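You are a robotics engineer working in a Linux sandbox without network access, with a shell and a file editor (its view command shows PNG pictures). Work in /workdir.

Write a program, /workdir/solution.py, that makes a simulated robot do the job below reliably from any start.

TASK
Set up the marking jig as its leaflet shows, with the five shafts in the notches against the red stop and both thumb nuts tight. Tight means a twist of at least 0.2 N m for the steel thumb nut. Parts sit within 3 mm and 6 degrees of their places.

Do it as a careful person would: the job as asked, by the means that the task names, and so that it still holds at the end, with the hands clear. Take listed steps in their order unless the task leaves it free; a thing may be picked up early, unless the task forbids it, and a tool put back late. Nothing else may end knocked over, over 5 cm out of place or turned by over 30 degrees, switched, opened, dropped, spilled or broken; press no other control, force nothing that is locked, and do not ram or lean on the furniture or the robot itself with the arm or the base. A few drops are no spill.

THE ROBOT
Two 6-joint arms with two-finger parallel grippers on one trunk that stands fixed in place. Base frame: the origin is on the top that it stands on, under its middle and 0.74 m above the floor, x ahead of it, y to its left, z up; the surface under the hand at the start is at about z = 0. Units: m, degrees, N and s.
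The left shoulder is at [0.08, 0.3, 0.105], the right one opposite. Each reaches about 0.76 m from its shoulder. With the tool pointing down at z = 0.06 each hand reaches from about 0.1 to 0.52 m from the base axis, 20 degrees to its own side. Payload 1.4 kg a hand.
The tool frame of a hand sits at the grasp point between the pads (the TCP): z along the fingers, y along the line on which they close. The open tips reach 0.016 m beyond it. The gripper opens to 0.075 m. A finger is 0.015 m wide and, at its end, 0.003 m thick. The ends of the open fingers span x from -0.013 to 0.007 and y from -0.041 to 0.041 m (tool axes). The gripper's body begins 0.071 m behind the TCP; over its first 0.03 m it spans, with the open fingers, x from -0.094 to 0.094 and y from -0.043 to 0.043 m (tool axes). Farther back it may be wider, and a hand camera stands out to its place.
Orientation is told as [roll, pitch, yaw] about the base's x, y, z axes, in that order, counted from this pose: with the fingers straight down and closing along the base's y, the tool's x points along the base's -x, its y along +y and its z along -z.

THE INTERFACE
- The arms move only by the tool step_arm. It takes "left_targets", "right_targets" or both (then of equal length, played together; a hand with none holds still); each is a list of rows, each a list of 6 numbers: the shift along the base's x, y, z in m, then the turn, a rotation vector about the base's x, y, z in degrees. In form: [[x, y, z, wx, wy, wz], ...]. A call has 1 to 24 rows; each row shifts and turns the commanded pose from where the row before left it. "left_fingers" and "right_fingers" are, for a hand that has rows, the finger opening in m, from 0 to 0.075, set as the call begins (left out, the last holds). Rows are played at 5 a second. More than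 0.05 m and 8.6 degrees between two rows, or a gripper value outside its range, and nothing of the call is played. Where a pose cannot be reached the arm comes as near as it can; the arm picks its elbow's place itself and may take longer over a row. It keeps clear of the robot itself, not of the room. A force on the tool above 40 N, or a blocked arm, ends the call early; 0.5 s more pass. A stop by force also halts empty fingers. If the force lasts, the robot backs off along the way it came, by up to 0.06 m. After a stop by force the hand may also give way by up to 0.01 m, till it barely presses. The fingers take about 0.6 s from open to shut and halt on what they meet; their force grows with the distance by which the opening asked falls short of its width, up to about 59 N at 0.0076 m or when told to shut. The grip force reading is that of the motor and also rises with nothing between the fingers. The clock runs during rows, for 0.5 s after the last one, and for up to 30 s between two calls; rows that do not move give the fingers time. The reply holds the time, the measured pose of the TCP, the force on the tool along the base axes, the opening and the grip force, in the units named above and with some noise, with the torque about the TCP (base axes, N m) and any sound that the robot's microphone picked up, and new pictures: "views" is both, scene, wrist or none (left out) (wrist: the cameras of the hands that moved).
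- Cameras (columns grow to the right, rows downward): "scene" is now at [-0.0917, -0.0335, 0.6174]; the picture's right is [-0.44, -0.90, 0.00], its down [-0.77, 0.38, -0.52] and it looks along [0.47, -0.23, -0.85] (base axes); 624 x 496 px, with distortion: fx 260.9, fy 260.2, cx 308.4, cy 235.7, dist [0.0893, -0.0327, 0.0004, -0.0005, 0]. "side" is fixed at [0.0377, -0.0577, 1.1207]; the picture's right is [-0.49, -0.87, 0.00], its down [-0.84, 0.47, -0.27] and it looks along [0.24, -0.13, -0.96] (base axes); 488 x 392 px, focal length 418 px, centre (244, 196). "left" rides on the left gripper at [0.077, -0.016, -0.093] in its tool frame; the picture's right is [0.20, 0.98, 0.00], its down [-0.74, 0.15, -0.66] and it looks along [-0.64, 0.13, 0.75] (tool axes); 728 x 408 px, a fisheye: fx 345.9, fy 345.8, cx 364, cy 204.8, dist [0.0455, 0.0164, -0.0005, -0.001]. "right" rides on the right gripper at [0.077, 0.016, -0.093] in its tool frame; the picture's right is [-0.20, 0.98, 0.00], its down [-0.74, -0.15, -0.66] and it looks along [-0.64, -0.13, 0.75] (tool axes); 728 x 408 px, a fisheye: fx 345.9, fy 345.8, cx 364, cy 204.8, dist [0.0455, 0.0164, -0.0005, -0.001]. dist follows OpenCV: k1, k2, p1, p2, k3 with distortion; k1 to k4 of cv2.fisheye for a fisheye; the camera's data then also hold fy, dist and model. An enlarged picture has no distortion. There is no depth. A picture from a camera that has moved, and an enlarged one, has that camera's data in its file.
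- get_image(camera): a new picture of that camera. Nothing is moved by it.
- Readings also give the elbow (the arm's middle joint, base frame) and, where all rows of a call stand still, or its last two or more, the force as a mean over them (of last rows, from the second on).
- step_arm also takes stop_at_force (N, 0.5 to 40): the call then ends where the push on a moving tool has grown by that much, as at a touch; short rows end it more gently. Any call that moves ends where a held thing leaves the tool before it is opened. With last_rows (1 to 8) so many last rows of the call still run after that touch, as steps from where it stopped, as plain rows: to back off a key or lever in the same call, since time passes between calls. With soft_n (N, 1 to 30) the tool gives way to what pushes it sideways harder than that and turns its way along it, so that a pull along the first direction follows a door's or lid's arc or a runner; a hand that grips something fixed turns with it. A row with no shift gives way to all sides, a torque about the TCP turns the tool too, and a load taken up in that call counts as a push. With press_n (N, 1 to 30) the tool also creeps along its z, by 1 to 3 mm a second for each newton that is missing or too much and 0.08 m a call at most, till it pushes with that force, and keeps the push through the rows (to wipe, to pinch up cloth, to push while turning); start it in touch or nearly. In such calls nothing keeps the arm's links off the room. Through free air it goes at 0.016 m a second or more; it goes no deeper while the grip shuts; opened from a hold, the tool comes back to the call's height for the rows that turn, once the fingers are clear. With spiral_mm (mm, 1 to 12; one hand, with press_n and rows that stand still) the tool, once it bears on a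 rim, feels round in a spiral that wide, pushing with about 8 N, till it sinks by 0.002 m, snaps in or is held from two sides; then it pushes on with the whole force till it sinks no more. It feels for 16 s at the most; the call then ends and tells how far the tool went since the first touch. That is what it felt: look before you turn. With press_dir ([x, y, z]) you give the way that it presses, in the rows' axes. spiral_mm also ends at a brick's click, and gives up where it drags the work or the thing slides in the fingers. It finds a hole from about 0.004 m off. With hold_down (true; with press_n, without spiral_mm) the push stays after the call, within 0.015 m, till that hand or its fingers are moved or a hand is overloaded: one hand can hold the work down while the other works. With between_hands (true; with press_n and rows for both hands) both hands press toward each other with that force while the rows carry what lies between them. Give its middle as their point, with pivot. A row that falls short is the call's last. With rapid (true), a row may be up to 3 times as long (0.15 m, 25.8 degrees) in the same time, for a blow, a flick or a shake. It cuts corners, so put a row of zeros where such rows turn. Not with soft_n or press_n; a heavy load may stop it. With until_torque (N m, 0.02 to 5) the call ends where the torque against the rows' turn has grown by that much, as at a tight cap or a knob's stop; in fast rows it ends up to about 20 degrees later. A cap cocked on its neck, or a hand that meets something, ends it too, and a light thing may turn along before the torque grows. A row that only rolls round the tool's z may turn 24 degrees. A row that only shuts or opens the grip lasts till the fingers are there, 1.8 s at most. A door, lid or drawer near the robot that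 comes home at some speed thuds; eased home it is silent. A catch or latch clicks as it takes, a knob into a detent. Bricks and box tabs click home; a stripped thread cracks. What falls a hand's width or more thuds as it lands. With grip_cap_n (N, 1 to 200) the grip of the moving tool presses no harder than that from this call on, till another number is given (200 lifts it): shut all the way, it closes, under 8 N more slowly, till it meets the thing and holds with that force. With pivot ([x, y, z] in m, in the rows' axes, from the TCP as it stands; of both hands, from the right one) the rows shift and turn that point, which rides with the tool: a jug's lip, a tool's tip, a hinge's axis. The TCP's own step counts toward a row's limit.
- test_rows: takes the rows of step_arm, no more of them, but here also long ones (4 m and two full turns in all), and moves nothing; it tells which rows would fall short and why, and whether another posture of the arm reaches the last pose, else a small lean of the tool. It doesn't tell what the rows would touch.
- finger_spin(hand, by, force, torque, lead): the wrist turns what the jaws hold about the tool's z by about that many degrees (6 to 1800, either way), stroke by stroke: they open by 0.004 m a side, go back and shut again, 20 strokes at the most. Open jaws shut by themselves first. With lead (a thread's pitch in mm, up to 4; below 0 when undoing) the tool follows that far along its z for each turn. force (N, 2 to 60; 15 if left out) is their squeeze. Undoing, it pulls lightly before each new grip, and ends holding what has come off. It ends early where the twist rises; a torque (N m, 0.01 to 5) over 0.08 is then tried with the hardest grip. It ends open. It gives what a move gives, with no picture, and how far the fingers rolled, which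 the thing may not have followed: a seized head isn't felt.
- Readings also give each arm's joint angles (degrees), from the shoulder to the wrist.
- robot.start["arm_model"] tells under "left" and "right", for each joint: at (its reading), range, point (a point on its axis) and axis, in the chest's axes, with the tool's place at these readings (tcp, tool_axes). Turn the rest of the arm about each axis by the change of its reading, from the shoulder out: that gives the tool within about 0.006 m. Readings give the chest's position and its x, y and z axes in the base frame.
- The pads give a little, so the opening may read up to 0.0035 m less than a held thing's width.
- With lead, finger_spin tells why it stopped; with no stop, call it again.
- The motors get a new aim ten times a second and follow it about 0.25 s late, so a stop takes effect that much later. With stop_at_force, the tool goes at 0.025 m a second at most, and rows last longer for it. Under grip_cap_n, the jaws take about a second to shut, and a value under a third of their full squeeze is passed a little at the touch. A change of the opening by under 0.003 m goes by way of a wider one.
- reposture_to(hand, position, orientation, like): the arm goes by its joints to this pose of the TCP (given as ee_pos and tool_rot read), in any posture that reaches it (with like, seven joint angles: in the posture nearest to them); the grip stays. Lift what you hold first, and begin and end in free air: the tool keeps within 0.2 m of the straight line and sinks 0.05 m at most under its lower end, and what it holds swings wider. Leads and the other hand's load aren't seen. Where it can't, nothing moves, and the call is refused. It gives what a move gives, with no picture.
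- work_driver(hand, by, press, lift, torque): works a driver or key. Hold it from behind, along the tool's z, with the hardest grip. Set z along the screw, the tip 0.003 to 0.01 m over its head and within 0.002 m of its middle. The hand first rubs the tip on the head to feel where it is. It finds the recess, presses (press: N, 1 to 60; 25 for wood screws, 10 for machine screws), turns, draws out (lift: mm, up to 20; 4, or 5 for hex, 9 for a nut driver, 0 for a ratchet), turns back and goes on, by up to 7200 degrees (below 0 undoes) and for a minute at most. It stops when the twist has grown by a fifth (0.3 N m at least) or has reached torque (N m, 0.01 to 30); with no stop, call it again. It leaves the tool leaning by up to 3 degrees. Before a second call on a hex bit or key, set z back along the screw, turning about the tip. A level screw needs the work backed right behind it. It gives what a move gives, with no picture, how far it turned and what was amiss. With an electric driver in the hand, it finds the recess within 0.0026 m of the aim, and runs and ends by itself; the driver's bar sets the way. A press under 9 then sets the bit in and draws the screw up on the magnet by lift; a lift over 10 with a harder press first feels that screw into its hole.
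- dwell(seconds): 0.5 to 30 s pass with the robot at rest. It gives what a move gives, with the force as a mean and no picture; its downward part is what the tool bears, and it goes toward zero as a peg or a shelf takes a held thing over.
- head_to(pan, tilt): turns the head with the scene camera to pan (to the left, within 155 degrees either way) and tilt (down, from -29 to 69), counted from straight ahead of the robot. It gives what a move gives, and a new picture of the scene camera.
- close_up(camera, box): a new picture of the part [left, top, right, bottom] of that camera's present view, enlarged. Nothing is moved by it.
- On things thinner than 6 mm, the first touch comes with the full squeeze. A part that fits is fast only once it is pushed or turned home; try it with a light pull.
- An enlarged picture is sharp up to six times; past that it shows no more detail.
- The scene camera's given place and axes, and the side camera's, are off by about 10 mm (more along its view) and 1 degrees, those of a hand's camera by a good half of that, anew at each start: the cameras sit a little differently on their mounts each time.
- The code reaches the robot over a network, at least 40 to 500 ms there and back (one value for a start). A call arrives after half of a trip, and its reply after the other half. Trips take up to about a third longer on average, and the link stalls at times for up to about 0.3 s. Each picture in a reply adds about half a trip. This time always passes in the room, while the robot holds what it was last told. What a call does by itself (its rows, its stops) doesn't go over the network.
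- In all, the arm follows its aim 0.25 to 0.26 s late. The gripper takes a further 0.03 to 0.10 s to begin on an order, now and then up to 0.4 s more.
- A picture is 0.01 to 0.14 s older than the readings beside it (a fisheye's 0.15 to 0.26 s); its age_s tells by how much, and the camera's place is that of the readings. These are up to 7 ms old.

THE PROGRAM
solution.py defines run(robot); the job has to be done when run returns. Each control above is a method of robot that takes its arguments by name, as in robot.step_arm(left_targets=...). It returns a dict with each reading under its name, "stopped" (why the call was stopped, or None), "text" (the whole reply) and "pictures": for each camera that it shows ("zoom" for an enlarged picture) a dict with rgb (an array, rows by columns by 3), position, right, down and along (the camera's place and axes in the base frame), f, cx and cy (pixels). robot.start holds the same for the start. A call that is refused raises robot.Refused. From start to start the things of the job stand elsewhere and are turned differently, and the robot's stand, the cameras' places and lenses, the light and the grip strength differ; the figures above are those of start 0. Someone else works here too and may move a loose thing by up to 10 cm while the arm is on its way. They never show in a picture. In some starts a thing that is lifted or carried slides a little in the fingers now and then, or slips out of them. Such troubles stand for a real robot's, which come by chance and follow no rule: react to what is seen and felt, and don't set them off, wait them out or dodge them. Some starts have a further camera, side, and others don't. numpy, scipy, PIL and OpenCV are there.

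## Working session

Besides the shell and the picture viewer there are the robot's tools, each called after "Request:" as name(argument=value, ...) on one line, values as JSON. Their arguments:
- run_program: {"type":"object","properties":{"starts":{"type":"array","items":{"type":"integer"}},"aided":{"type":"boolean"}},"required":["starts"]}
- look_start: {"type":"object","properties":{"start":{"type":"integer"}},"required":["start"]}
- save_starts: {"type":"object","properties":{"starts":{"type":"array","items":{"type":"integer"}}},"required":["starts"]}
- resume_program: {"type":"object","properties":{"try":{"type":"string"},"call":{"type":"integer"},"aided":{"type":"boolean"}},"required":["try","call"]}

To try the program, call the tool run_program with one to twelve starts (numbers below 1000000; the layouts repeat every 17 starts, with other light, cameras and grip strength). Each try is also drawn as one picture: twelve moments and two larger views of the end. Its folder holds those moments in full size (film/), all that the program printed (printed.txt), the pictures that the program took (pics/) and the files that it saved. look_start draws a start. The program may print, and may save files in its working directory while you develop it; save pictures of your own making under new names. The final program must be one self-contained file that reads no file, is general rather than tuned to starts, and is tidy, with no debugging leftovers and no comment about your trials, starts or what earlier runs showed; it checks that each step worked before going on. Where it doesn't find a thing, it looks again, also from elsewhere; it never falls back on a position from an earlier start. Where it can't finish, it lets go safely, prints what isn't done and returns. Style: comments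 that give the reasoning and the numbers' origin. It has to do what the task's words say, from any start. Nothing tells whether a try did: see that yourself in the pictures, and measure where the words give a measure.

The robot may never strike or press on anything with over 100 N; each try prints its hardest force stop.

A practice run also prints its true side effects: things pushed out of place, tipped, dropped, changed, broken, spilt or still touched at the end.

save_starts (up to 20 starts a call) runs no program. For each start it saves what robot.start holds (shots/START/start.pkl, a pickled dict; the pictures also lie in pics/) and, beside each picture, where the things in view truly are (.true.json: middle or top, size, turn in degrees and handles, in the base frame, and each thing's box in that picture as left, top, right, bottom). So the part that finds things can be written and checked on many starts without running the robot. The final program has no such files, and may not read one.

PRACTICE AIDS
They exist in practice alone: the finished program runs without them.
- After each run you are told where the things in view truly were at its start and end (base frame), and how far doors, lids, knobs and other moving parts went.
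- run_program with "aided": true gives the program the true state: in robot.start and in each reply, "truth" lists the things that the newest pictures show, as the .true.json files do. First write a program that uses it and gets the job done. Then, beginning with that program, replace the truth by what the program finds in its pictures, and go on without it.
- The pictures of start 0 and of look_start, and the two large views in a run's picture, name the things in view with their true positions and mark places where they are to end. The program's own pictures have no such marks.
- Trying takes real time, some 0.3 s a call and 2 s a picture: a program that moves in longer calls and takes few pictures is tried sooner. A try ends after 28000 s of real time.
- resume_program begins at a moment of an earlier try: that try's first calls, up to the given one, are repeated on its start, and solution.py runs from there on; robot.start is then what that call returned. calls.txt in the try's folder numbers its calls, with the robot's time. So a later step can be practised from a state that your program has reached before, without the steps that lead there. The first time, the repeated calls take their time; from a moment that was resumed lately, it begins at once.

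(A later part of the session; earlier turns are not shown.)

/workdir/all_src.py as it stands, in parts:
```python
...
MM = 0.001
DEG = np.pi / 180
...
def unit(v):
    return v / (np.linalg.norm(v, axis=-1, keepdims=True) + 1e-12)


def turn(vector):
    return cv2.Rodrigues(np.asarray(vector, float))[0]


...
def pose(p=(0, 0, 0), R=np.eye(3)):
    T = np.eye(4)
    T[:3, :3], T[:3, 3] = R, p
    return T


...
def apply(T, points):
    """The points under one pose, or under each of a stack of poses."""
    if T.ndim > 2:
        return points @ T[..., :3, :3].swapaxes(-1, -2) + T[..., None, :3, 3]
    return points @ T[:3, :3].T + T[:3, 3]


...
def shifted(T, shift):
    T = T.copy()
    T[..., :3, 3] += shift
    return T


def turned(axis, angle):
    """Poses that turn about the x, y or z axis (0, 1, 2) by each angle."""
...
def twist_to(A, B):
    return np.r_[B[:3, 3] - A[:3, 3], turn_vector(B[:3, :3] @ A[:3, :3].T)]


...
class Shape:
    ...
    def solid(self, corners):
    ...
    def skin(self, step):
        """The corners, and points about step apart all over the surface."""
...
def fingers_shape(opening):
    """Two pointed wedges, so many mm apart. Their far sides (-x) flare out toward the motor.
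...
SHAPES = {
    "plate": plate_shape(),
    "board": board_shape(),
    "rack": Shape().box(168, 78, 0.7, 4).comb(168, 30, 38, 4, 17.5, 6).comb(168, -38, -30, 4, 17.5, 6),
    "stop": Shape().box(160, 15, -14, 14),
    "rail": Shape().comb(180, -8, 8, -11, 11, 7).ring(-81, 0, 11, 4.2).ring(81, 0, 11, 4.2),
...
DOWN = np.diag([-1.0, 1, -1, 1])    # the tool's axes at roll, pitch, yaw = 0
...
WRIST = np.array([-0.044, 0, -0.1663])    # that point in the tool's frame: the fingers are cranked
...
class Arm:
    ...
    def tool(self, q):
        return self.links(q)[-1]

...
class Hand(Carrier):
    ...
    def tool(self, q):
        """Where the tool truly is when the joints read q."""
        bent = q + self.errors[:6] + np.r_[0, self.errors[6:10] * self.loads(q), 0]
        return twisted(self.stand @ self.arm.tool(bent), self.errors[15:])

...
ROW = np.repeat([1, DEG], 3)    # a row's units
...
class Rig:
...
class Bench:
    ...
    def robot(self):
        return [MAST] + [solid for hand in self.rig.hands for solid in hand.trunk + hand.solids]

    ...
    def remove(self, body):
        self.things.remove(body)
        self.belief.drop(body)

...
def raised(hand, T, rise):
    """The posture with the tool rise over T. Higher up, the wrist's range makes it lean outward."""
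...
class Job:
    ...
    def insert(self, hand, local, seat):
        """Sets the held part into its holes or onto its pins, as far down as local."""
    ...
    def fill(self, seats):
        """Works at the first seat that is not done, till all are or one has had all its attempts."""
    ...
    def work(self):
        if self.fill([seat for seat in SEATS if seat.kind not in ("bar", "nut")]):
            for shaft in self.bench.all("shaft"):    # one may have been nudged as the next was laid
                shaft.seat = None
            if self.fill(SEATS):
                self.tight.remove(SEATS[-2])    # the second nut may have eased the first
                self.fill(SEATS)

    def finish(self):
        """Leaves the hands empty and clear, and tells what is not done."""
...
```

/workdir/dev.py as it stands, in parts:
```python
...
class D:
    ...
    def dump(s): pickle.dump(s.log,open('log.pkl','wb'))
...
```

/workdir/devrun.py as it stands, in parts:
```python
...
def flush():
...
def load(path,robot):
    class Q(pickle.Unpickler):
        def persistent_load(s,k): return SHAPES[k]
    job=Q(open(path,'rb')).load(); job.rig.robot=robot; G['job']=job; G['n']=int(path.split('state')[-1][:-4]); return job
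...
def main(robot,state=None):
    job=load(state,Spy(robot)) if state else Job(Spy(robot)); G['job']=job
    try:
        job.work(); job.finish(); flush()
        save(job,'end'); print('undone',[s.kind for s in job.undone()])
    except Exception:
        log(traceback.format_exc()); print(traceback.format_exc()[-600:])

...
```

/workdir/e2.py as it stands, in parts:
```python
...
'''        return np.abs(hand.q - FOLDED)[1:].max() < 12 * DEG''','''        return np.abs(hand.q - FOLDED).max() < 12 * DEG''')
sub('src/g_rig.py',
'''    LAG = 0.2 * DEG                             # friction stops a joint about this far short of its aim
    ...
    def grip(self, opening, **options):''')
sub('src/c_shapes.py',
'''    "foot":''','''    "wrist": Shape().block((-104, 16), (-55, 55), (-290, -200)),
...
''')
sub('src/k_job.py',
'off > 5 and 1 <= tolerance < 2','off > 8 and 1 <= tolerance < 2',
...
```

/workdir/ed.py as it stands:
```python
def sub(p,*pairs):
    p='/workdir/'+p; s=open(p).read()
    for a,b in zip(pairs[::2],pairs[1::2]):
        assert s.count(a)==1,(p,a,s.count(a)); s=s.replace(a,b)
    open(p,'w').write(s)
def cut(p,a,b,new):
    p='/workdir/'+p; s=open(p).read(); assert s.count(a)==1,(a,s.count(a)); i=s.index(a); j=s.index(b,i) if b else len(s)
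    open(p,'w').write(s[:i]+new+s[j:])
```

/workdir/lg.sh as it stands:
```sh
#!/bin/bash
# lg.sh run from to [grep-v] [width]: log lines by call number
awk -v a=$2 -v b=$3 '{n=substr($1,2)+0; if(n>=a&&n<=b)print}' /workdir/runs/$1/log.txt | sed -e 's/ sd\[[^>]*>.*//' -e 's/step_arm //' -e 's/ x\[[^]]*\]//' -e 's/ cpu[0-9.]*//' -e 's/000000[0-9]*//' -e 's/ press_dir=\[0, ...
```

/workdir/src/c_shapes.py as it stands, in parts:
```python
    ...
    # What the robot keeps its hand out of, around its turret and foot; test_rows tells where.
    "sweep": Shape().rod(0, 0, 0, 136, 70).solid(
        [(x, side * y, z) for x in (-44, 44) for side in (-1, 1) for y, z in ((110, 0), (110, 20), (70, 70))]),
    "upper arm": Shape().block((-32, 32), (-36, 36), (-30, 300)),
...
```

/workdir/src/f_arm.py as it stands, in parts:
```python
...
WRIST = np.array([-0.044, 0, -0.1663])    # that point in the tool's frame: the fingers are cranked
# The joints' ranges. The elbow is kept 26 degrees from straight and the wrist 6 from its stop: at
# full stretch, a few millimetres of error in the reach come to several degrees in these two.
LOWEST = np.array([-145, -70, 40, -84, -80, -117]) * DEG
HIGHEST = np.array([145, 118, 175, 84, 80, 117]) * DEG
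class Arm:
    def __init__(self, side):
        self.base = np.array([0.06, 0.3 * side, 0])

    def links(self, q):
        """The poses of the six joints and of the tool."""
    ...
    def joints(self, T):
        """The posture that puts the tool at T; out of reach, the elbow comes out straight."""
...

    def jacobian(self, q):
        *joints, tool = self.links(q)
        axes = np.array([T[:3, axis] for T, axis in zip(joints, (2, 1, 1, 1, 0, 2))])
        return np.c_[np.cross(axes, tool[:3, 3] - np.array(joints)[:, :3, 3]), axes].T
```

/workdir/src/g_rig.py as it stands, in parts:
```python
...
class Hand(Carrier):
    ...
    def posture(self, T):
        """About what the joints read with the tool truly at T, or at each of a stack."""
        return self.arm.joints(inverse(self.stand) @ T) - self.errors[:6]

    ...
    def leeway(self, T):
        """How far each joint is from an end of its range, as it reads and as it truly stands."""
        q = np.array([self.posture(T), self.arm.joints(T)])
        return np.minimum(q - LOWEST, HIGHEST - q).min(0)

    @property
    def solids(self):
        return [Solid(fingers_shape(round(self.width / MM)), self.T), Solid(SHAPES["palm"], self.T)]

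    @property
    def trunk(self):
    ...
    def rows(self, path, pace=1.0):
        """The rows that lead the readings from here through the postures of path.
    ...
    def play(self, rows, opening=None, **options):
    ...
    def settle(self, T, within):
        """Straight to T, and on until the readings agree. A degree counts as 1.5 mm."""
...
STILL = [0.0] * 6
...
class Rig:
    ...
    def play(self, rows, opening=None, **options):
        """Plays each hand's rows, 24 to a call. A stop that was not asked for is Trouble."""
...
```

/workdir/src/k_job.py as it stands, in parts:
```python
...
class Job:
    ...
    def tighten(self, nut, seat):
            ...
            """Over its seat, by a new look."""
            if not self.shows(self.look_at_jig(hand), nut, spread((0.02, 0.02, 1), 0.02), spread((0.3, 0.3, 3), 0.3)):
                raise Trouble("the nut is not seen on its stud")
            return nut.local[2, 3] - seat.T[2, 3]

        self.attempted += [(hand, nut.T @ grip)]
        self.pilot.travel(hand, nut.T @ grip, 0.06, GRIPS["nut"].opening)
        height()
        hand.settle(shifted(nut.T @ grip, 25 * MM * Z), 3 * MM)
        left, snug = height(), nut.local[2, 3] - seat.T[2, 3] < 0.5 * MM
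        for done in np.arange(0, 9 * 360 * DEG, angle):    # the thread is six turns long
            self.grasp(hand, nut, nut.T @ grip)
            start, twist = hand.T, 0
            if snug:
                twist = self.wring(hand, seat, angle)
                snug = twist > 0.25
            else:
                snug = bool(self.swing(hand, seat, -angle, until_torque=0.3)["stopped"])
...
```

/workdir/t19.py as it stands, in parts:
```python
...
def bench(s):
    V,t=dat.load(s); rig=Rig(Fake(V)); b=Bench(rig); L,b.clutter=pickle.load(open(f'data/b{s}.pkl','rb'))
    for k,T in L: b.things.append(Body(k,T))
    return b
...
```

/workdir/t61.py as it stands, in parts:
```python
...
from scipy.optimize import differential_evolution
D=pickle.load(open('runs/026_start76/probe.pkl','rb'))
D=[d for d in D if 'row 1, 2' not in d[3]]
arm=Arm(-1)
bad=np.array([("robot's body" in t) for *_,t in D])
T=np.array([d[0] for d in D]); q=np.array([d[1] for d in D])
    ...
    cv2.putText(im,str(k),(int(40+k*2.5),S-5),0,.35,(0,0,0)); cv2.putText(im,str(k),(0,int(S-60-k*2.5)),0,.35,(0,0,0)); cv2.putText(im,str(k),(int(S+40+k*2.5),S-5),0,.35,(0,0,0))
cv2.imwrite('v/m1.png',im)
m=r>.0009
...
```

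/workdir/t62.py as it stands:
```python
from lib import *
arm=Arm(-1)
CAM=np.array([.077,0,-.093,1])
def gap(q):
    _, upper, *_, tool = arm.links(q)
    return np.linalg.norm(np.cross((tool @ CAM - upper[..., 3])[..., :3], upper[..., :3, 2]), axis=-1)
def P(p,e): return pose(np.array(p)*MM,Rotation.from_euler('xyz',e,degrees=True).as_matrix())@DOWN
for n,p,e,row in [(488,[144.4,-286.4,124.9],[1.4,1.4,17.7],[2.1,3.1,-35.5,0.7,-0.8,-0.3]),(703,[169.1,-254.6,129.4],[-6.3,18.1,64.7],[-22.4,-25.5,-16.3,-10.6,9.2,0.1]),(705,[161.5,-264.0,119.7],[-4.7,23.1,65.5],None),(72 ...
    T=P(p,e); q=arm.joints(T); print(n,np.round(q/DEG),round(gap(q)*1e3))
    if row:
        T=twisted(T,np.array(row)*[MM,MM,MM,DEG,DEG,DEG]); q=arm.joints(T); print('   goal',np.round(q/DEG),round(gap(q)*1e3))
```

```bash
cd /workdir && cp -r src old/src_026 && cat > e1.py <<'E'
from ed import *
sub('src/f_arm.py','''    def jacobian(self, q):''','''    def gap(self, q):
        """How far the hand's camera is from the axis of the upper arm."""
        _, upper, *_, tool = self.links(q)
        return np.linalg.norm(np.cross((tool @ CAMERA - upper[..., 3])[..., :3], upper[..., :3, 2]), axis=-1)

    def jacobian(self, q):''',
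'''# The joints' ranges.''','''CAMERA = np.array([0.077, 0, -0.093, 1])
# The joints' ranges.''')
sub('src/g_rig.py','''        """How far each joint is from an end of its range, as it reads and as it truly stands."""
        q = np.array([self.posture(T), self.arm.joints(T)])
        return np.minimum(q - LOWEST, HIGHEST - q).min(0)
''','''        """How far each joint is from an end of its range, as it reads and as it truly stands.

        The elbow's also ends with the camera 62 mm from the upper arm's axis, as test_rows tells.
        """
        q = np.array([self.posture(T), self.arm.joints(T)])
        leeway, bent = np.minimum(q - LOWEST, HIGHEST - q), q[..., 2] > 115 * DEG
        leeway[bent, 2] = np.minimum(leeway[bent, 2], (self.arm.gap(q[bent]) - 62 * MM) / 0.2)
        return leeway.min(0)
''')
sub('src/k_job.py','''        hand.settle(shifted(nut.T @ grip, 25 * MM * Z), 3 * MM)
        left, snug''','''        hand.play(hand.rows([raised(hand, nut.T @ grip, 25 * MM)]) + [STILL])
        left, snug''')
E
python3 e1.py; cat t30.py; cat rp.py | head -40
```

```text
"""planner dry run on saved first states: t30.py run..."""
from rp import *
import sys,time
def tilt(T): return round(np.degrees(np.arccos(np.clip(abs(T[2,2]),0,1))))
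def dry(job):
    b=job.bench; plate=b.plate; out=[]
    for seat in SEATS:
        T=plate.T@seat.T; txt=seat.kind+':'
        for n in range(6):
            job.seek=lambda kind:(_ for _ in ()).throw(Trouble('missing'))
            try: leg=job.plan(seat)
            except Trouble as e:
                P=[Planner(b,x) for x in b.loose if x.kind==seat.kind]
                txt+=f' FAIL({e} pick {[round(p.picks[0].min(),1) for p in P]} seat {P and P[0].arrival(seat)[0].min()})'; leg=None; break
            txt+=f" {leg.part.kind*(leg.part.kind!=seat.kind)}{leg.hand.name[0]}{leg.cost:.1f}({tilt(leg.part.T@leg.grip)},{tilt(leg.goal@leg.grip)})"
            if leg.topple is None: break
            G=leg.goal; a=round(np.degrees(np.arccos(np.clip(G[2,2],-1,1)))); txt+=f'>{a}'
            leg.part.T=leg.topple@G
        P=[leg.part] if leg and leg.topple is None else [x for x in b.loose if x.kind==seat.kind]
        if P:
          p=P[0]; p.parent=plate; p.T=T; p.seat=seat
          if seat.kind=='nut':
            try: h,g,a=Planner(b,p).stroke(T); txt+=f' S{h.name[0]}{tilt(T@g)}/{a/DEG:.0f}'
            except Trouble: txt+=' NOSTROKE'
        out.append(txt)
    return ' | '.join(out)
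if __name__=='__main__':
    for r in sys.argv[1:]:
        t0=time.time(); print(r,dry(state(r,int(os.environ.get("N",21)))),round(time.time()-t0),flush=True)
"""offline helpers: recorded pictures by call number"""
import json,glob,re,pickle,os
from lib import *
def pics(run):
    d=f'/workdir/runs/{run}'; zs=sorted(glob.glob(d+'/pics/*_zoom.png'),key=lambda f:int(f.split('/')[-1].split('_')[0]))
    calls=[int(l.split()[0]) for l in open(d+'/calls.txt') if 'close_up' in l]
    return dict(zip(calls[-len(zs):],zs))
def loadpic(f):
    j=json.load(open(f[:-4]+'.json')); j['rgb']=cv2.imread(f)[:,:,::-1].copy(); return j
def load(path,robot=None):
    class Q(pickle.Unpickler):
        def persistent_load(s,k): return SHAPES[k]
    job=Q(open(path,"rb")).load(); job.rig.robot=robot
    for t in job.bench.things: t.__dict__.setdefault("verdicts",[])
    return job
def state(run,n):
    ns=[int(f.split('state')[-1][:-4]) for f in glob.glob(f'/workdir/runs/{run}/state*.pkl')]
    return load(f'/workdir/runs/{run}/state{max(k for k in ns if k<=n)}.pkl')
def width(run,n):
    w=None
    for l in open(f'/workdir/runs/{run}/log.txt'):
        m=re.match(r'\[(\d+) .* w([\d.]+)',l)
        if m and int(m[1])<=n: w=float(m[2])*MM
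    return w
def at(job,run,n,side):
    h=job.rig.hands[side]; p=loadpic(pics(run)[n]); h.width=width(run,n)
    h.arrive(camera_pose(p)@inverse(h.nominal)); return h,View(p,h,h.mount)
def overview(job,run,n):
    """the head overview whose last tile is call n"""
    P=pics(run); head=job.rig.head
    return Overview([loadpic(P[k]) for k in range(n-9,n+1)],head,inverse(head.read))
```

```bash
cd /workdir && export OMP_NUM_THREADS=1; ls -d runs/*_start8 runs/*_start59 runs/*_start42 runs/*_start25 2>/dev/null; N=25 python3 t30.py 024_start76 024_start78
```

```text
runs/005_start8
runs/015_start8
runs/020_start59
024_start76 dowel: r0.0(0,0) | dowel: r0.2(8,7) | stop: r0.0(0,0) | rail: r0.3(0,0) | rail: r0.4(7,8) | sleeve: r0.4(0,0) | sleeve: r7.5(15,15) | shaft: r0.7(1,0) | shaft: r0.7(2,0) | shaft: r0.7(2,0) | shaft: r0.7(2,0) | shaft: r0.5(1,0) | bar: r0.1(0,0) | nut: r0.0(1,0) Sr0/180 | nut: FAIL(no hand can get at a nut pick [np.float64(0.0)] seat inf) NOSTROKE 34
024_start78 dowel: l0.1(7,7) | dowel: l0.8(16,15) | stop: r0.1(0,0) | rail: r0.4(0,0) | rail: l0.3(8,7) | sleeve: r0.4(8,8) | sleeve: r0.3(0,0) | shaft: r0.4(6,0) | shaft: r0.6(1,0) | shaft: r0.7(9,7) | shaft: r0.6(9,8) | shaft: l5.4(16,8)>90 r0.3(0,0) | bar: r0.1(0,0) | nut: l0.1(7,7) Sl0/180 | nut: r6.4(37,38)>104 r1.3(35,22) Sr0/180 27
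```

```bash
cd /workdir && cat > solution.py <<'E'
import sys; sys.path.insert(0,'/workdir')
from lib import *
import pickle,time
def run(robot):
    rig=Rig(robot); hand=rig.hands[1]; arm=hand.arm
    rig.play({hand:hand.rows([arm.joints(pose((.36,-.3,.14))@DOWN)])+[STILL]},0.036)
    T0=arm.tool(hand.q); rng=np.random.default_rng(2); out=[]; t0=time.time()
    while len(out)<3000 and time.time()-t0<900:
        r,b,z=rng.uniform(.05,.125),rng.uniform(-40,40)*DEG,rng.uniform(.015,.11)
        lean,d=rng.uniform(0,35)*DEG*rng.uniform()**.5,rng.uniform(0,2*np.pi)
        T=pose(arm.base+[r*np.cos(b),r*np.sin(b),z],turn(lean*np.array([np.cos(d),np.sin(d),0])))@turned(2,rng.uniform(-np.pi,np.pi))@DOWN
        q=arm.joints(T)
        if np.minimum(q-LOWEST,HIGHEST-q).min()<0 or abs(q[0])>70*DEG: continue
        out_=unit((apply(T,WRIST)-arm.base)*[1,1,0])
        Ts=[T0,shifted(T,.12*out_+[0,0,0.0]),T]
        rows=[(twist_to(a,b)/ROW).tolist() for a,b in itertools.pairwise(Ts)]
        try: t=robot.test_rows(right_targets=rows)['text']
        except robot.Refused as e: t='REF '+str(e)
        out.append((T,q,0,t))
    pickle.dump(out,open('probe.pkl','wb')); print(len(out))
E
```

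```text
(no output)
```

Request:
run_program(starts=[76], aided=true)

```text
start 76: the program ran to its end; ended at 378 s after 2943 calls; force stops 0; side effects: none; picture: runs/027_start76/film.png
truly, at the start (base frame, m): jig plate middle [0.25, -0.298, 0.033], turned 175.0 degrees; locating dowel middle [0.377, -0.047, 0.021], turned -79.0 degrees; brass sleeve middle [0.393, 0.035, 0.016], turned -128.0 degrees; notched rail middle [0.399, -0.673, 0.011], turned 19.0 degrees; locating dowel middle [0.432, -0.037, 0.021], turned -79.0 degrees; brass sleeve middle [0.217, 0.031, 0.016], turned 120.0 degrees; notched rail middle [0.108, -0.542, 0.011], turned 117.0 degrees; red stop middle [0.305, -0.556, 0.014], turned 18.0 degrees; clamp bar middle [0.46, -0.436, 0.006], turned -83.0 degrees; steel shaft middle [0.211, -0.041, 0.02], turned -107.0 degrees; steel shaft middle [0.201, -0.072, 0.02], turned -107.0 degrees; steel shaft middle [0.192, -0.102, 0.02], turned -107.0 degrees; steel shaft middle [0.182, -0.133, 0.02], turned -107.0 degrees; steel shaft middle [0.173, -0.164, 0.02], turned -107.0 degrees; steel thumb nut middle [0.441, -0.162, 0.024], turned 81.0 degrees; steel thumb nut middle [0.468, -0.243, 0.01], turned -155.0 degrees
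truly, at the end (base frame, m): jig plate middle [0.25, -0.298, 0.033], turned 175.0 degrees; locating dowel middle [0.377, -0.047, 0.021], turned -79.0 degrees; brass sleeve middle [0.393, 0.035, 0.016], turned -128.0 degrees; notched rail middle [0.399, -0.673, 0.011], turned 19.0 degrees; locating dowel middle [0.432, -0.037, 0.021], turned -79.0 degrees; brass sleeve middle [0.217, 0.031, 0.016], turned 120.0 degrees; notched rail middle [0.108, -0.542, 0.011], turned 117.0 degrees; red stop middle [0.305, -0.556, 0.014], turned 18.0 degrees; clamp bar middle [0.46, -0.436, 0.006], turned -83.0 degrees; steel shaft middle [0.211, -0.041, 0.02], turned -107.0 degrees; steel shaft middle [0.201, -0.072, 0.02], turned -107.0 degrees; steel shaft middle [0.192, -0.102, 0.02], turned -107.0 degrees; steel shaft middle [0.182, -0.133, 0.02], turned -107.0 degrees; steel shaft middle [0.173, -0.164, 0.02], turned -107.0 degrees; steel thumb nut middle [0.441, -0.162, 0.024], turned 81.0 degrees; steel thumb nut middle [0.468, -0.243, 0.01], turned -155.0 degrees
2942
```

```bash
cd /workdir && cat > t63.py <<'E'
from lib import *
import pickle,re
D=pickle.load(open('runs/026_start76/probe.pkl','rb'))+pickle.load(open('runs/027_start76/probe.pkl','rb'))
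C=collections.Counter(re.sub(r'-?[0-9]+\.[0-9]+','#',t)[:110] for _,_,_,t in D)
if __name__=='__main__':
  for k,v in C.most_common(20): print(v,k)
D=[d for d in D if 'every row' in d[3] or 'row 2 (row 2: the arm would meet' in d[3]]
arm=Arm(-1)
bad=np.array([("robot's body" in t) for *_,t in D])
T=np.array([d[0] for d in D]); q=np.array([d[1] for d in D]); L=arm.links(q); inv=np.linalg.inv
if __name__=='__main__':
    print(len(D),bad.sum())
    S=420; im=np.full((2*S,4*S,3),255,np.uint8); k=2.2
    F=fingers_shape(36).skin(4*MM)
    for row,(pts,col) in enumerate(((F,(0,150,0)),(np.vstack([SHAPES['palm'].skin(10*MM)]),(200,0,0)))):
        P=apply((inv(L[0])@T)[~bad],pts).reshape(-1,3)*1e3
        def plot(c,u,v,m):
            u=(u[m]*k).astype(int); v=(v[m]*k).astype(int); ok=(u>=0)&(u<S)&(v>=0)&(v<S); im[row*S+S-1-v[ok],c*S+u[ok]]=col
        plot(0,P[:,0]+20,P[:,2],np.abs(P[:,1])<25)
        plot(1,P[:,0]+20,P[:,1]+95,(P[:,2]<60)&(P[:,2]>22))
        plot(2,P[:,0]+20,P[:,1]+95,(P[:,2]<100)&(P[:,2]>75))
        plot(3,P[:,0]+20,P[:,1]+95,(P[:,2]<130)&(P[:,2]>110))
        for c in range(4):
            for g in range(0,190,20):
                cv2.putText(im,str(g-20),(c*S+int(g*k),row*S+S-3),0,.33,(0,0,255)); cv2.putText(im,str(g if c==0 else g-95),(c*S,row*S+S-int(g*k)),0,.33,(0,0,255))
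            if c: cv2.circle(im,(c*S+int(20*k),row*S+S-int(95*k)),int(70*k),(0,0,255))
    cv2.imwrite('v/m1.png',im)
E
python3 t63.py
```

```text
2205 every row is in reach
2195 right hand would fall short: row 2 (row 2: the arm would meet the robot's body; short by # m and # degrees; no
18 right hand would fall short: row 1 (row 1: joint 4 at its end (1 is at the shoulder); short by # m and # degre
16 right hand would fall short: row 1, 2 (row 1: the arm would meet the robot's body; short by # m and # degrees;
8 right hand would fall short: row 1, 2 (row 1: joint 6 at its end (1 is at the shoulder); short by # m and # de
4400 2195
```

View /workdir/v/m1.png

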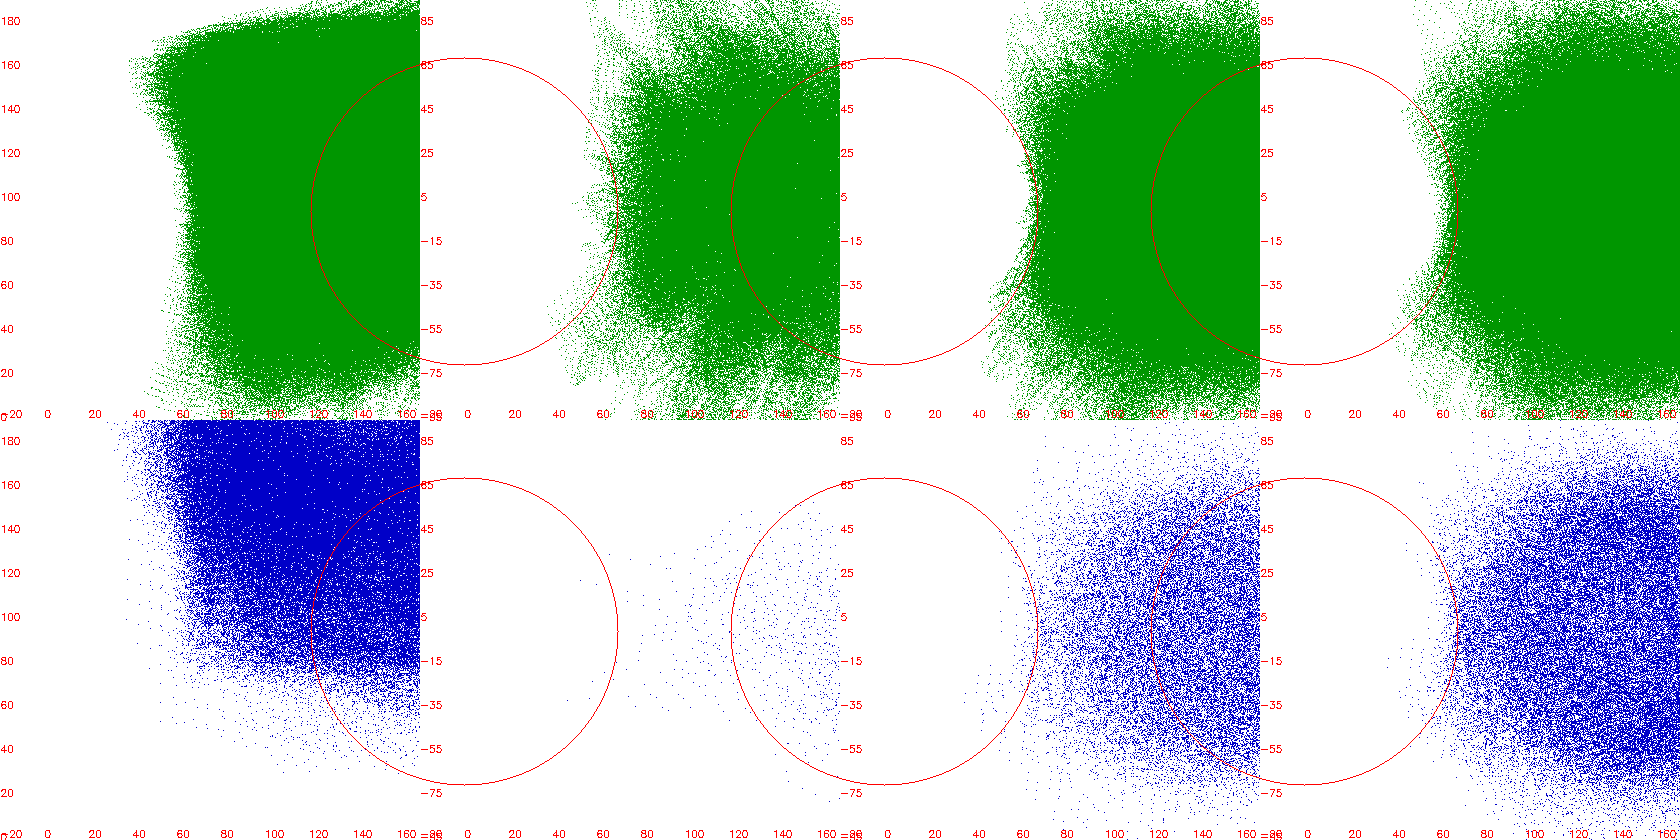

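```bash
cd /workdir && cat > t64.py <<'E'
from t63 import *
from scipy.optimize import differential_evolution
F=fingers_shape(36).skin(6*MM); Pm=SHAPES['palm'].skin(16*MM); Cm=SHAPES['camera'].skin(16*MM)
M=inv(L[0])@T; Mu=inv(L[1])@T
def rz(pts):
    P=apply(M,pts)*1e3; return np.hypot(P[...,0],P[...,1]).astype('f4'),P[...,2].astype('f4')
parts=[rz(p) for p in (F,Pm,Cm)]
near=[np.flatnonzero(((r<80)&(z<175)).any(0)) for r,z in parts]
parts=[(r[:,n],z[:,n]) for (r,z),n in zip(parts,near)]
def depth(r,z,R,H1,R2,H2):
    k=np.array([H2-H1,R-R2]); k=k/np.hypot(*k)
    return np.maximum(np.maximum(r-R,z-H2),(r-R)*k[0]+(z-H1)*k[1]).min(1)
def gap(p,ky=1):
    u=apply(Mu,np.array([p])*MM)[:,0]*1e3; return np.hypot(u[:,0],ky*u[:,1])
def score(d,w=2): return w*(bad&(d>0)).sum()+(~bad&(d<=0)).sum()
def model(x):
    d=np.min([depth(r,z,*x[:4]) for r,z in parts],0)
    return np.minimum(d,gap([x[4],x[5],x[6]])-x[7])
d=model([70,135,69,136,77,0,-93,62]); print('now',(bad&(d>0)).sum(),(~bad&(d<=0)).sum())
for bounds in ([(55,75),(70,135),(20,54),(136,160),(77,77.1),(0,.1),(-93,-92.9),(40,70)],[(55,75),(70,135),(20,54),(136,160),(50,100),(0,25),(-130,-70),(30,70)]):
    r=differential_evolution(lambda x:score(model(x)),bounds,maxiter=25,popsize=6,seed=1,polish=False); d=model(r.x)
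    print(np.round(r.x),(bad&(d>0)).sum(),(~bad&(d<=0)).sum(),'bad depth',np.round(np.sort(d[bad])[::-1][:40:3]))
E
OMP_NUM_THREADS=1 python3 t64.py
```

```text
now 10 637
[ 65. 117.  25. 139.  77.   0. -93.  48.] 57 226 bad depth [22. 10.  9.  8.  7.  6.  6.  5.  5.  4.  4.  3.  2.  2.]
[  65.  117.   23.  138.   75.   12. -117.   63.] 30 215 bad depth [22. 10.  6.  6.  2.  2.  1.  1.  1.  0. -0. -0. -1. -1.]
```

```bash
cd /workdir && cat > e1.py <<'E'
from ed import *
sub('src/f_arm.py','''CAMERA = np.array([0.077, 0, -0.093, 1])
''','',
'''        self.base = np.array([0.06, 0.3 * side, 0])
''','''        self.base = np.array([0.06, 0.3 * side, 0])
        self.camera = np.array([0.075, -0.012 * side, -0.117, 1])    # the middle of its back, in the tool's frame
''','tool @ CAMERA','tool @ self.camera')
sub('src/g_rig.py','the camera 62 mm from','the camera 65 mm from','- 62 * MM) / 0.2','- 65 * MM) / 0.2')
sub('src/c_shapes.py','''Shape().rod(0, 0, 0, 136, 70).solid(
''','''Shape().rod(0, 0, 0, 118, 66).rod(0, 0, 0, 126, 52).rod(0, 0, 0, 138, 38).solid(
''')
E
python3 e1.py; sed -i 's/^CAM=.*/CAM=arm.camera/' t62.py; python3 t62.py; cat >> rp.py <<'E'
_load=load
def load(path,robot=None):
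    job=_load(path,robot)
    for h,s in zip(job.rig.hands,(1,-1)): h.arm=Arm(s)
    return job
E
sed -i 's/job=Q(open(path,.rb.)).load(); job.rig.robot=robot; G/job=Q(open(path,"rb")).load(); job.rig.hands[0].arm,job.rig.hands[1].arm=Arm(1),Arm(-1); job.rig.robot=robot; G/' devrun.py; export OMP_NUM_THREADS=1;  N=25 python3 t30.py 024_start76 020_start59
```

```text
488 [ 10. -31. 127.  85.   1.   7.] 65
   goal [ 11. -31. 135.  77.   2.   7.] 48
703 [ 46. -13. 121.  88. -12.  18.] 89
   goal [ 46.  -8. 128.  89. -12.  18.] 75
705 [ 46. -11. 124.  88. -12.  18.] 84
725 [ 22. -24. 130.  83.  -2.  16.] 64
   goal [ 22. -24. 134.  79.  -2.  15.] 57
170 [  6. -32. 137.  76.   0.  -9.] 57
697 [-10. -26. 135.  79.   2. -32.] 103
024_start76 dowel: r0.0(0,0) | dowel: r0.2(8,8) | stop: r0.0(0,0) | rail: r0.3(0,0) | rail: r0.4(7,8) | sleeve: r0.4(0,0) | sleeve: r4.1(7,8) | shaft: r0.7(1,0) | shaft: r0.7(2,0) | shaft: r0.7(2,0) | shaft: r0.7(2,0) | shaft: r0.5(1,0) | bar: r0.1(0,0) | nut: r0.0(1,0) Sr0/180 | nut: r3.9(24,23) Sr30/60 35
020_start59 dowel: r0.0(0,0) | dowel: r0.2(0,0) | stop: r0.0(0,0) | rail: r0.3(0,0) | rail: r0.4(7,8) | sleeve: r0.4(1,0) | sleeve: r3.9(7,8) | shaft: r0.7(1,0) | shaft: r0.7(1,0) | shaft: r0.7(3,0) | shaft: r0.7(2,0) | shaft: r0.5(2,0) | bar: r0.1(0,0) | nut: r0.0(0,0) Sr0/180 | nut: r1.9(8,8) Sr30/60 19
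```

```bash
cd /workdir && cat > res.sh <<'E'
#!/bin/bash
# res.sh run n: solution.py that resumes the dev run from state n
cat > /workdir/solution.py <<F
import sys; sys.path.insert(0,'/workdir')
from devrun import *
Job.ATTEMPTS=8
def run(robot): main(robot,'/workdir/runs/$1/state$2.pkl')
F
E
chmod +x res.sh; ./res.sh 024_start76 473
```

```text
(no output)
```

Request:
resume_program(try="024_start76", call=473, aided=true)

```text
start 76: the program ran to its end; ended at 1151 s after 182 calls; force stops 0; side effects: none; picture: runs/028_start76/film.png
truly, at the start (base frame, m): jig plate middle [0.25, -0.298, 0.033], turned 175.0 degrees; locating dowel middle [0.377, -0.047, 0.021], turned -79.0 degrees; brass sleeve middle [0.393, 0.035, 0.016], turned -128.0 degrees; notched rail middle [0.399, -0.673, 0.011], turned 19.0 degrees; locating dowel middle [0.432, -0.037, 0.021], turned -79.0 degrees; brass sleeve middle [0.217, 0.031, 0.016], turned 120.0 degrees; notched rail middle [0.108, -0.542, 0.011], turned 117.0 degrees; red stop middle [0.305, -0.556, 0.014], turned 18.0 degrees; clamp bar middle [0.46, -0.436, 0.006], turned -83.0 degrees; steel shaft middle [0.211, -0.041, 0.02], turned -107.0 degrees; steel shaft middle [0.201, -0.072, 0.02], turned -107.0 degrees; steel shaft middle [0.192, -0.102, 0.02], turned -107.0 degrees; steel shaft middle [0.182, -0.133, 0.02], turned -107.0 degrees; steel shaft middle [0.173, -0.164, 0.02], turned -107.0 degrees; steel thumb nut middle [0.441, -0.162, 0.024], turned 81.0 degrees; steel thumb nut middle [0.468, -0.243, 0.01], turned -155.0 degrees
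truly, at the end (base frame, m): jig plate middle [0.25, -0.298, 0.033], turned 175.0 degrees; brass sleeve middle [0.147, -0.284, 0.032], turned -60.0 degrees; notched rail middle [0.252, -0.269, 0.027], turned 175.0 degrees; locating dowel middle [0.2, -0.348, 0.022], turned -77.0 degrees; brass sleeve middle [0.354, -0.302, 0.032], turned 168.0 degrees; notched rail middle [0.248, -0.317, 0.027], turned 175.0 degrees; red stop middle [0.245, -0.352, 0.03], turned -5.0 degrees; clamp bar middle [0.25, -0.292, 0.051], turned -5.0 degrees; steel shaft middle [0.186, -0.288, 0.039], turned -5.0 degrees; steel shaft middle [0.218, -0.292, 0.039], turned -5.0 degrees; steel shaft middle [0.25, -0.294, 0.039], turned -5.0 degrees; steel shaft middle [0.282, -0.297, 0.039], turned -5.0 degrees; steel shaft middle [0.314, -0.3, 0.039], turned -5.0 degrees; steel thumb nut middle [0.441, -0.162, 0.024], turned 81.0 degrees; steel thumb nut middle [0.354, -0.302, 0.067], turned 133.0 degrees
At the shaft: the shaft does not come away.
At the shaft: the shaft does not come away.
At the shaft: the shaft does not come away.
At the shaft: the shaft does not come away.
At the shaft: the shaft does not come away.
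At the shaft: the shaft does not come away.
At the shaft: the shaft does not come away.
Not done: 2 x shaft.
Not done: 1 x nut.
undone ['shaft', 'shaft', 'nut']
```

```bash
cd /workdir && python3 - <<'E'
from ed import *
sub('devrun.py','''        job.work(); job.finish(); flush()''','''        if state and any(t.seat and t.kind=='bar' for t in job.bench.things):
            if job.fill(SEATS): job.tight.remove(SEATS[-2]); job.fill(SEATS)
        else: job.work()
        job.finish(); flush()''')
E
```

```text
(no output)
```

Request:
resume_program(try="024_start76", call=473, aided=true)

```text
start 76: the program ran to its end; ended at 1327 s after 281 calls; force stops 0; side effects: none; picture: runs/029_start76/film.png
truly, at the start (base frame, m): jig plate middle [0.25, -0.298, 0.033], turned 175.0 degrees; locating dowel middle [0.377, -0.047, 0.021], turned -79.0 degrees; brass sleeve middle [0.393, 0.035, 0.016], turned -128.0 degrees; notched rail middle [0.399, -0.673, 0.011], turned 19.0 degrees; locating dowel middle [0.432, -0.037, 0.021], turned -79.0 degrees; brass sleeve middle [0.217, 0.031, 0.016], turned 120.0 degrees; notched rail middle [0.108, -0.542, 0.011], turned 117.0 degrees; red stop middle [0.305, -0.556, 0.014], turned 18.0 degrees; clamp bar middle [0.46, -0.436, 0.006], turned -83.0 degrees; steel shaft middle [0.211, -0.041, 0.02], turned -107.0 degrees; steel shaft middle [0.201, -0.072, 0.02], turned -107.0 degrees; steel shaft middle [0.192, -0.102, 0.02], turned -107.0 degrees; steel shaft middle [0.182, -0.133, 0.02], turned -107.0 degrees; steel shaft middle [0.173, -0.164, 0.02], turned -107.0 degrees; steel thumb nut middle [0.441, -0.162, 0.024], turned 81.0 degrees; steel thumb nut middle [0.468, -0.243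, 0.01], turned -155.0 degrees
truly, at the end (base frame, m): jig plate middle [0.25, -0.298, 0.033], turned 175.0 degrees; locating dowel middle [0.29, -0.355, 0.022], turned -151.0 degrees; brass sleeve middle [0.147, -0.284, 0.032], turned -60.0 degrees; notched rail middle [0.252, -0.269, 0.027], turned 175.0 degrees; brass sleeve middle [0.354, -0.302, 0.032], turned 168.0 degrees; notched rail middle [0.248, -0.317, 0.027], turned 175.0 degrees; red stop middle [0.245, -0.352, 0.03], turned -5.0 degrees; clamp bar middle [0.25, -0.292, 0.051], turned -5.0 degrees; steel shaft middle [0.186, -0.288, 0.039], turned -5.0 degrees; steel shaft middle [0.218, -0.292, 0.039], turned -5.0 degrees; steel shaft middle [0.25, -0.294, 0.039], turned -5.0 degrees; steel shaft middle [0.282, -0.297, 0.039], turned -5.0 degrees; steel shaft middle [0.314, -0.3, 0.039], turned -5.0 degrees; steel thumb nut middle [0.146, -0.284, 0.067], turned 95.0 degrees; steel thumb nut middle [0.354, -0.302, 0.067], turned 129.0 degrees
The jig is set up and both nuts are tight.
undone []
```

```bash
cd /workdir; ./lg.sh 029_start76 473 520 'orient\|see [a-z*]* s' 170; grep WRING runs/029_start76/log.txt; grep -o 'M\[[^]]*\]' runs/029_start76/log.txt | tr -d 'M[]' | awk '{m=sqrt($1*$1+$2*$2); if(m>0.5) n++} END {print n" calls with torque>0.5"}'
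```

```text
[473] SAVED leg
[473] LEG nut right cost2.9 last=True from[433 -165 23] tilt16 to[138 -289 67] tilt15 grip[0 -2 13]
[474] . f=0.036 r24[81.4 134.3 -1.0 6.0 23.0 -152.6] ->[428.8 -173.0 117.6][-1.6 14.8 -76.9] F[-6 -1 -2] M[-0.06 -0.13 0.06] w36.0 
[475] . f=0.036 r4[16.7 5.2 -1.6 0.1 3.7 -12.9] ->[445.4 -167.4 117.0][-5.1 15.4 -90.6] F[-2 0 -0] M[-0.01 -0.01 0.00] w36.0 
[476] identify 0.88(0.77)@3 0.87(0.76)@3 0.87(0.76)@6 0.81(0.70)@5 0.79(0.68)@8 0.78(0.67)@11 0.78(0.67)@9
[476] look tool[432.6 -170.3 118.0] nut@plate[-178.7 -151.5 23.2] z[-0.042 0.008 0.999] TRUE[-178.4 -152.1 24.0] tilt0
[477] .  r3[-0.5 0.2 -59.0 0.7 0.5 0.5] ->[445.3 -167.6 59.4][-5.8 16.1 -90.8] F[0 0 1] M[-0.06 0.01 -0.02] w36.0 
[478] identify 0.89(0.78)@3 0.89(0.78)@4 0.82(0.71)@5 0.82(0.71)@6 0.74(0.63)@7 0.74(0.67)@11 0.69(0.58)@9
[478] PICK
[478] look tool[431.8 -170.1 60.7] nut@plate[-179.1 -150.9 23.5] z[-0.040 0.011 0.999] TRUE[-178.4 -152.1 24.0] tilt0
[479] .  r4[1.6 -0.8 -25.3 -0.2 -0.7 0.3] ->[448.0 -167.0 34.6][-5.1 16.1 -90.3] F[-1 0 0] M[-0.01 0.01 0.02] w36.0 
[480] . f=0.0 r3 ->[448.3 -166.9 34.8][-5.1 16.3 -90.4] F[-0 -0 1] M[-0.08 -0.05 -0.03] w24.2 
[481] .  r5[0.9 0.1 23.6 0.0 -0.4 -0.0] ->[447.4 -166.5 48.8][-5.7 16.2 -90.5] F[0 -0 -1] M[0.02 -0.04 0.07] w24.2 
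[482] .  r2[0.6 -0.5 10.1 0.1 -0.4 -0.1] ->[448.7 -166.6 59.9][-5.1 16.3 -90.4] F[-0 0 -1] M[0.01 0.00 -0.01] w24.2 
[483] identify 0.85(0.76)@4 0.84(0.75)@4 0.59(0.59)@20 0.55(0.55)@19 0.53(0.53)@19 0.49(0.49)@19 0.46(0.46)@62
[483] START_NUT
[483] look tool[435.9 -169.3 61.5] held[-1.9 -0.3 13.2] z[0.25 0.01 -0.97] nut@plate[-181.2 -151.5 48.4] z[-0.046 0.029 0.999] TRUE[-180.3 -153.3 49.0] tilt2
[484] .  r12[-280.5 -117.5 65.3 -5.4 -8.3 61.4] ->[170.9 -284.1 130.8][1.1 8.5 -27.7] F[1 -0 -0] M[0.01 -0.05 -0.03] w24.2 
[485] look tool[161.9 -290.4 129.3] held[-1.7 -0.4 13.0] z[0.25 0.01 -0.97] nut@plate[79.5 -5.5 116.2] z[0.137 -0.008 0.991] TRUE[80.8 -6.0 117.0] tilt9
[486] .  r5[-21.4 1.4 -38.8 1.3 8.1 0.1] ->[146.7 -283.4 91.3][-1.8 16.1 -27.9] F[-0 0 0] M[0.03 0.03 0.03] w24.2 
[487] look tool[137.8 -290.5 88.6] held[-1.5 -0.4 12.9] z[0.24 0.00 -0.97] nut@plate[105.6 -3.5 76.0] z[-0.014 0.004 1.000] TRUE[106.7 -3.7 77.0] tilt1
[488] .  r2[2.7 1.3 2.7 -0.5 -1.2 0.1] ->[148.8 -282.4 92.6][-1.7 15.6 -27.7] F[2 -1 -0] M[-0.03 0.04 0.02] w24.2 
[489] .  r2[-0.8 0.0 -8.5 0.1 0.7 0.0] ->[149.1 -282.8 88.5][-1.9 15.8 -27.9] F[2 -1 4] M[0.02 -0.05 -0.04] w24.2 
[490] . press_n=3 r4 ->[149.1 -282.7 88.5][-1.9 15.8 -27.9] F[2 -2 5] M[0.02 0.00 -0.01] w24.2 
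[491] . press_n=3 r5[1.2 -1.2 0.9 -0.6 -0.0 -30.2] ->[150.8 -284.0 88.1][-2.3 15.5 -57.8] F[0 1 3] M[-0.21 0.01 0.07] w24.2 
[492] .  r5[1.3 -0.3 20.8 -0.1 -0.3 0.1] ->[150.6 -284.1 89.1][-2.4 15.5 -57.9] F[-5 5 -23] M[0.15 -0.09 0.06] w24.2 
[493] .  r3[-0.9 0.1 -18.5 0.2 0.6 0.0] ->[150.6 -284.1 88.3][-2.5 15.6 -57.7] F[-2 -1 2] M[0.01 -0.23 -0.05] w24.2 
[493] LET_GO
[494] . f=0.036 r3 ->[150.4 -284.1 87.8][-2.6 15.7 -58.1] F[-0 0 0] M[-0.01 0.05 0.02] w36.3 
[495] .  r4[14.9 -7.9 36.2 -2.9 -6.1 -0.0] ->[165.4 -291.5 122.4][1.3 10.1 -57.4] F[-0 0 -1] M[-0.02 -0.03 0.01] w36.3 
[495] TIGHTEN
[495] SAVED tighten
[496] . f=0.036 r11[47.7 10.4 21.1 -2.5 -3.2 51.5] ->[212.3 -281.4 144.6][0.7 6.3 -6.4] F[-2 0 -0] M[0.04 0.02 -0.03] w36.3 
[497] look tool[204.7 -287.7 143.4] nut@plate[103.9 -5.0 73.6] z[-0.000 0.000 1.000] TRUE[104.8 -4.9 74.0] tilt0
[498] .  r3[-40.2 0.1 -33.6 -0.2 14.4 0.5] ->[174.0 -282.8 112.8][-1.3 19.8 -6.1] F[0 -1 -0] M[-0.02 0.00 0.01] w36.3 
[499] look tool[166.4 -289.2 109.9] nut@plate[103.9 -5.0 73.9] z[-0.000 0.000 1.000] TRUE[104.8 -4.9 74.0] tilt0
[500] .  r4[-19.0 -0.2 -24.9 -0.5 12.3 -0.3] ->[152.8 -281.4 87.6][-3.5 32.4 -6.8] F[1 -0 1] M[-0.02 0.00 0.05] w36.3 
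[501] .  r2[3.9 -1.6 0.5 0.1 -0.7 -0.5] ->[154.6 -282.6 87.3][-3.3 32.4 -7.3] F[-1 -0 -0] M[0.00 0.02 0.01] w36.3 
[502] . f=0.0 r3 ->[154.6 -282.9 87.3][-3.4 32.4 -7.5] F[-0 0 -0] M[-0.02 0.02 0.05] w24.6 
[503] . until_torque=0.3 r9[-0.9 -7.1 -0.5 -1.3 0.3 -60.4] ->[155.8 -290.2 86.9][-4.4 31.6 -68.3] F[3 -1 0] M[0.26 0.19 0.13] w24.6 
[504] . f=0.036 r3 ->[155.7 -290.3 87.0][-4.5 31.7 -68.2] F[-0 -0 0] M[0.03 0.00 0.03] w35.5 
[505] .  r9[-1.4 6.9 1.1 1.5 0.4 60.6] ->[155.0 -283.0 86.7][-3.2 32.4 -7.7] F[-1 -1 0] M[0.01 0.02 -0.03] w35.5 
[506] look tool[146.5 -289.0 82.2] nut@plate[103.9 -5.1 73.2] z[-0.000 -0.000 1.000] TRUE[104.8 -4.9 74.0] tilt0
[507] . f=0.0 r3 ->[155.1 -283.0 86.8][-3.2 32.6 -7.6] F[-2 -1 1] M[-0.01 -0.09 0.04] w24.5 
[508] . until_torque=0.3 r9[0.2 -7.4 -0.6 -1.1 0.1 -60.4] ->[155.7 -290.5 86.6][-4.2 32.0 -67.4] F[1 2 -1] M[0.00 0.08 0.12] w24.5 
[509] . f=0.036 r3 ->[155.7 -290.6 86.6][-4.2 32.1 -67.9] F[1 1 -1] M[0.00 -0.03 0.08] w35.7 
[510] .  r9[-1.1 7.1 1.0 1.5 0.3 59.8] ->[154.1 -282.2 86.4][-3.2 33.1 -8.4] F[-1 -1 0] M[0.04 -0.02 -0.03] w35.7 
[511] look tool[145.4 -288.2 81.8] nut@plate[103.9 -5.1 72.9] z[-0.000 -0.000 1.000] TRUE[104.8 -4.9 74.0] tilt0
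[512] .  r2[1.0 -0.6 0.8 -0.1 -1.6 1.3] ->[154.7 -282.8 87.8][-3.3 31.6 -7.1] F[-0 0 -1] M[0.02 -0.01 -0.05] w35.7 
[513] . f=0.0 r3 ->[154.7 -282.8 87.9][-3.1 31.7 -7.0] F[-1 0 0] M[-0.04 0.00 -0.02] w24.6 
[514] . until_torque=0.3 r9[-0.4 -7.4 -0.4 -1.0 0.4 -60.5] ->[155.5 -290.3 87.5][-4.2 31.5 -67.3] F[1 2 0] M[-0.10 0.00 0.05] w24.6 
[515] . f=0.036 r3 ->[155.5 -290.8 87.6][-4.2 31.3 -67.8] F[0 -1 0] M[0.03 -0.01 0.02] w35.6 
[516] .  r9[-0.9 7.0 1.0 1.3 0.1 60.2] ->[154.1 -283.4 88.3][-3.2 31.7 -7.5] F[-2 -0 0] M[0.04 -0.01 0.00] w35.6 
[517] look tool[145.7 -289.3 84.0] nut@plate[103.9 -5.1 72.9] z[-0.000 -0.000 1.000] TRUE[104.8 -4.9 74.0] tilt0
[518] . f=0.0 r3 ->[154.1 -283.1 88.3][-3.0 31.7 -7.4] F[0 1 0] M[-0.02 -0.01 -0.02] w24.9 
[519] . until_torque=0.3 r9[0.9 -6.3 -0.9 -1.1 -0.1 -60.5] ->[155.3 -289.9 88.0][-4.1 31.4 -67.6] F[1 1 -0] M[-0.12 0.07 0.08] w24.9 
[520] . f=0.036 r3 ->[155.1 -290.3 88.0][-4.2 31.2 -67.8] F[2 -1 -0] M[-0.01 0.01 0.06] w35.8 
[720 1278s] WRING 0.37
[729 1289s] WRING 0.47
[749 1316s] WRING 0.45
 calls with torque>0.5
```

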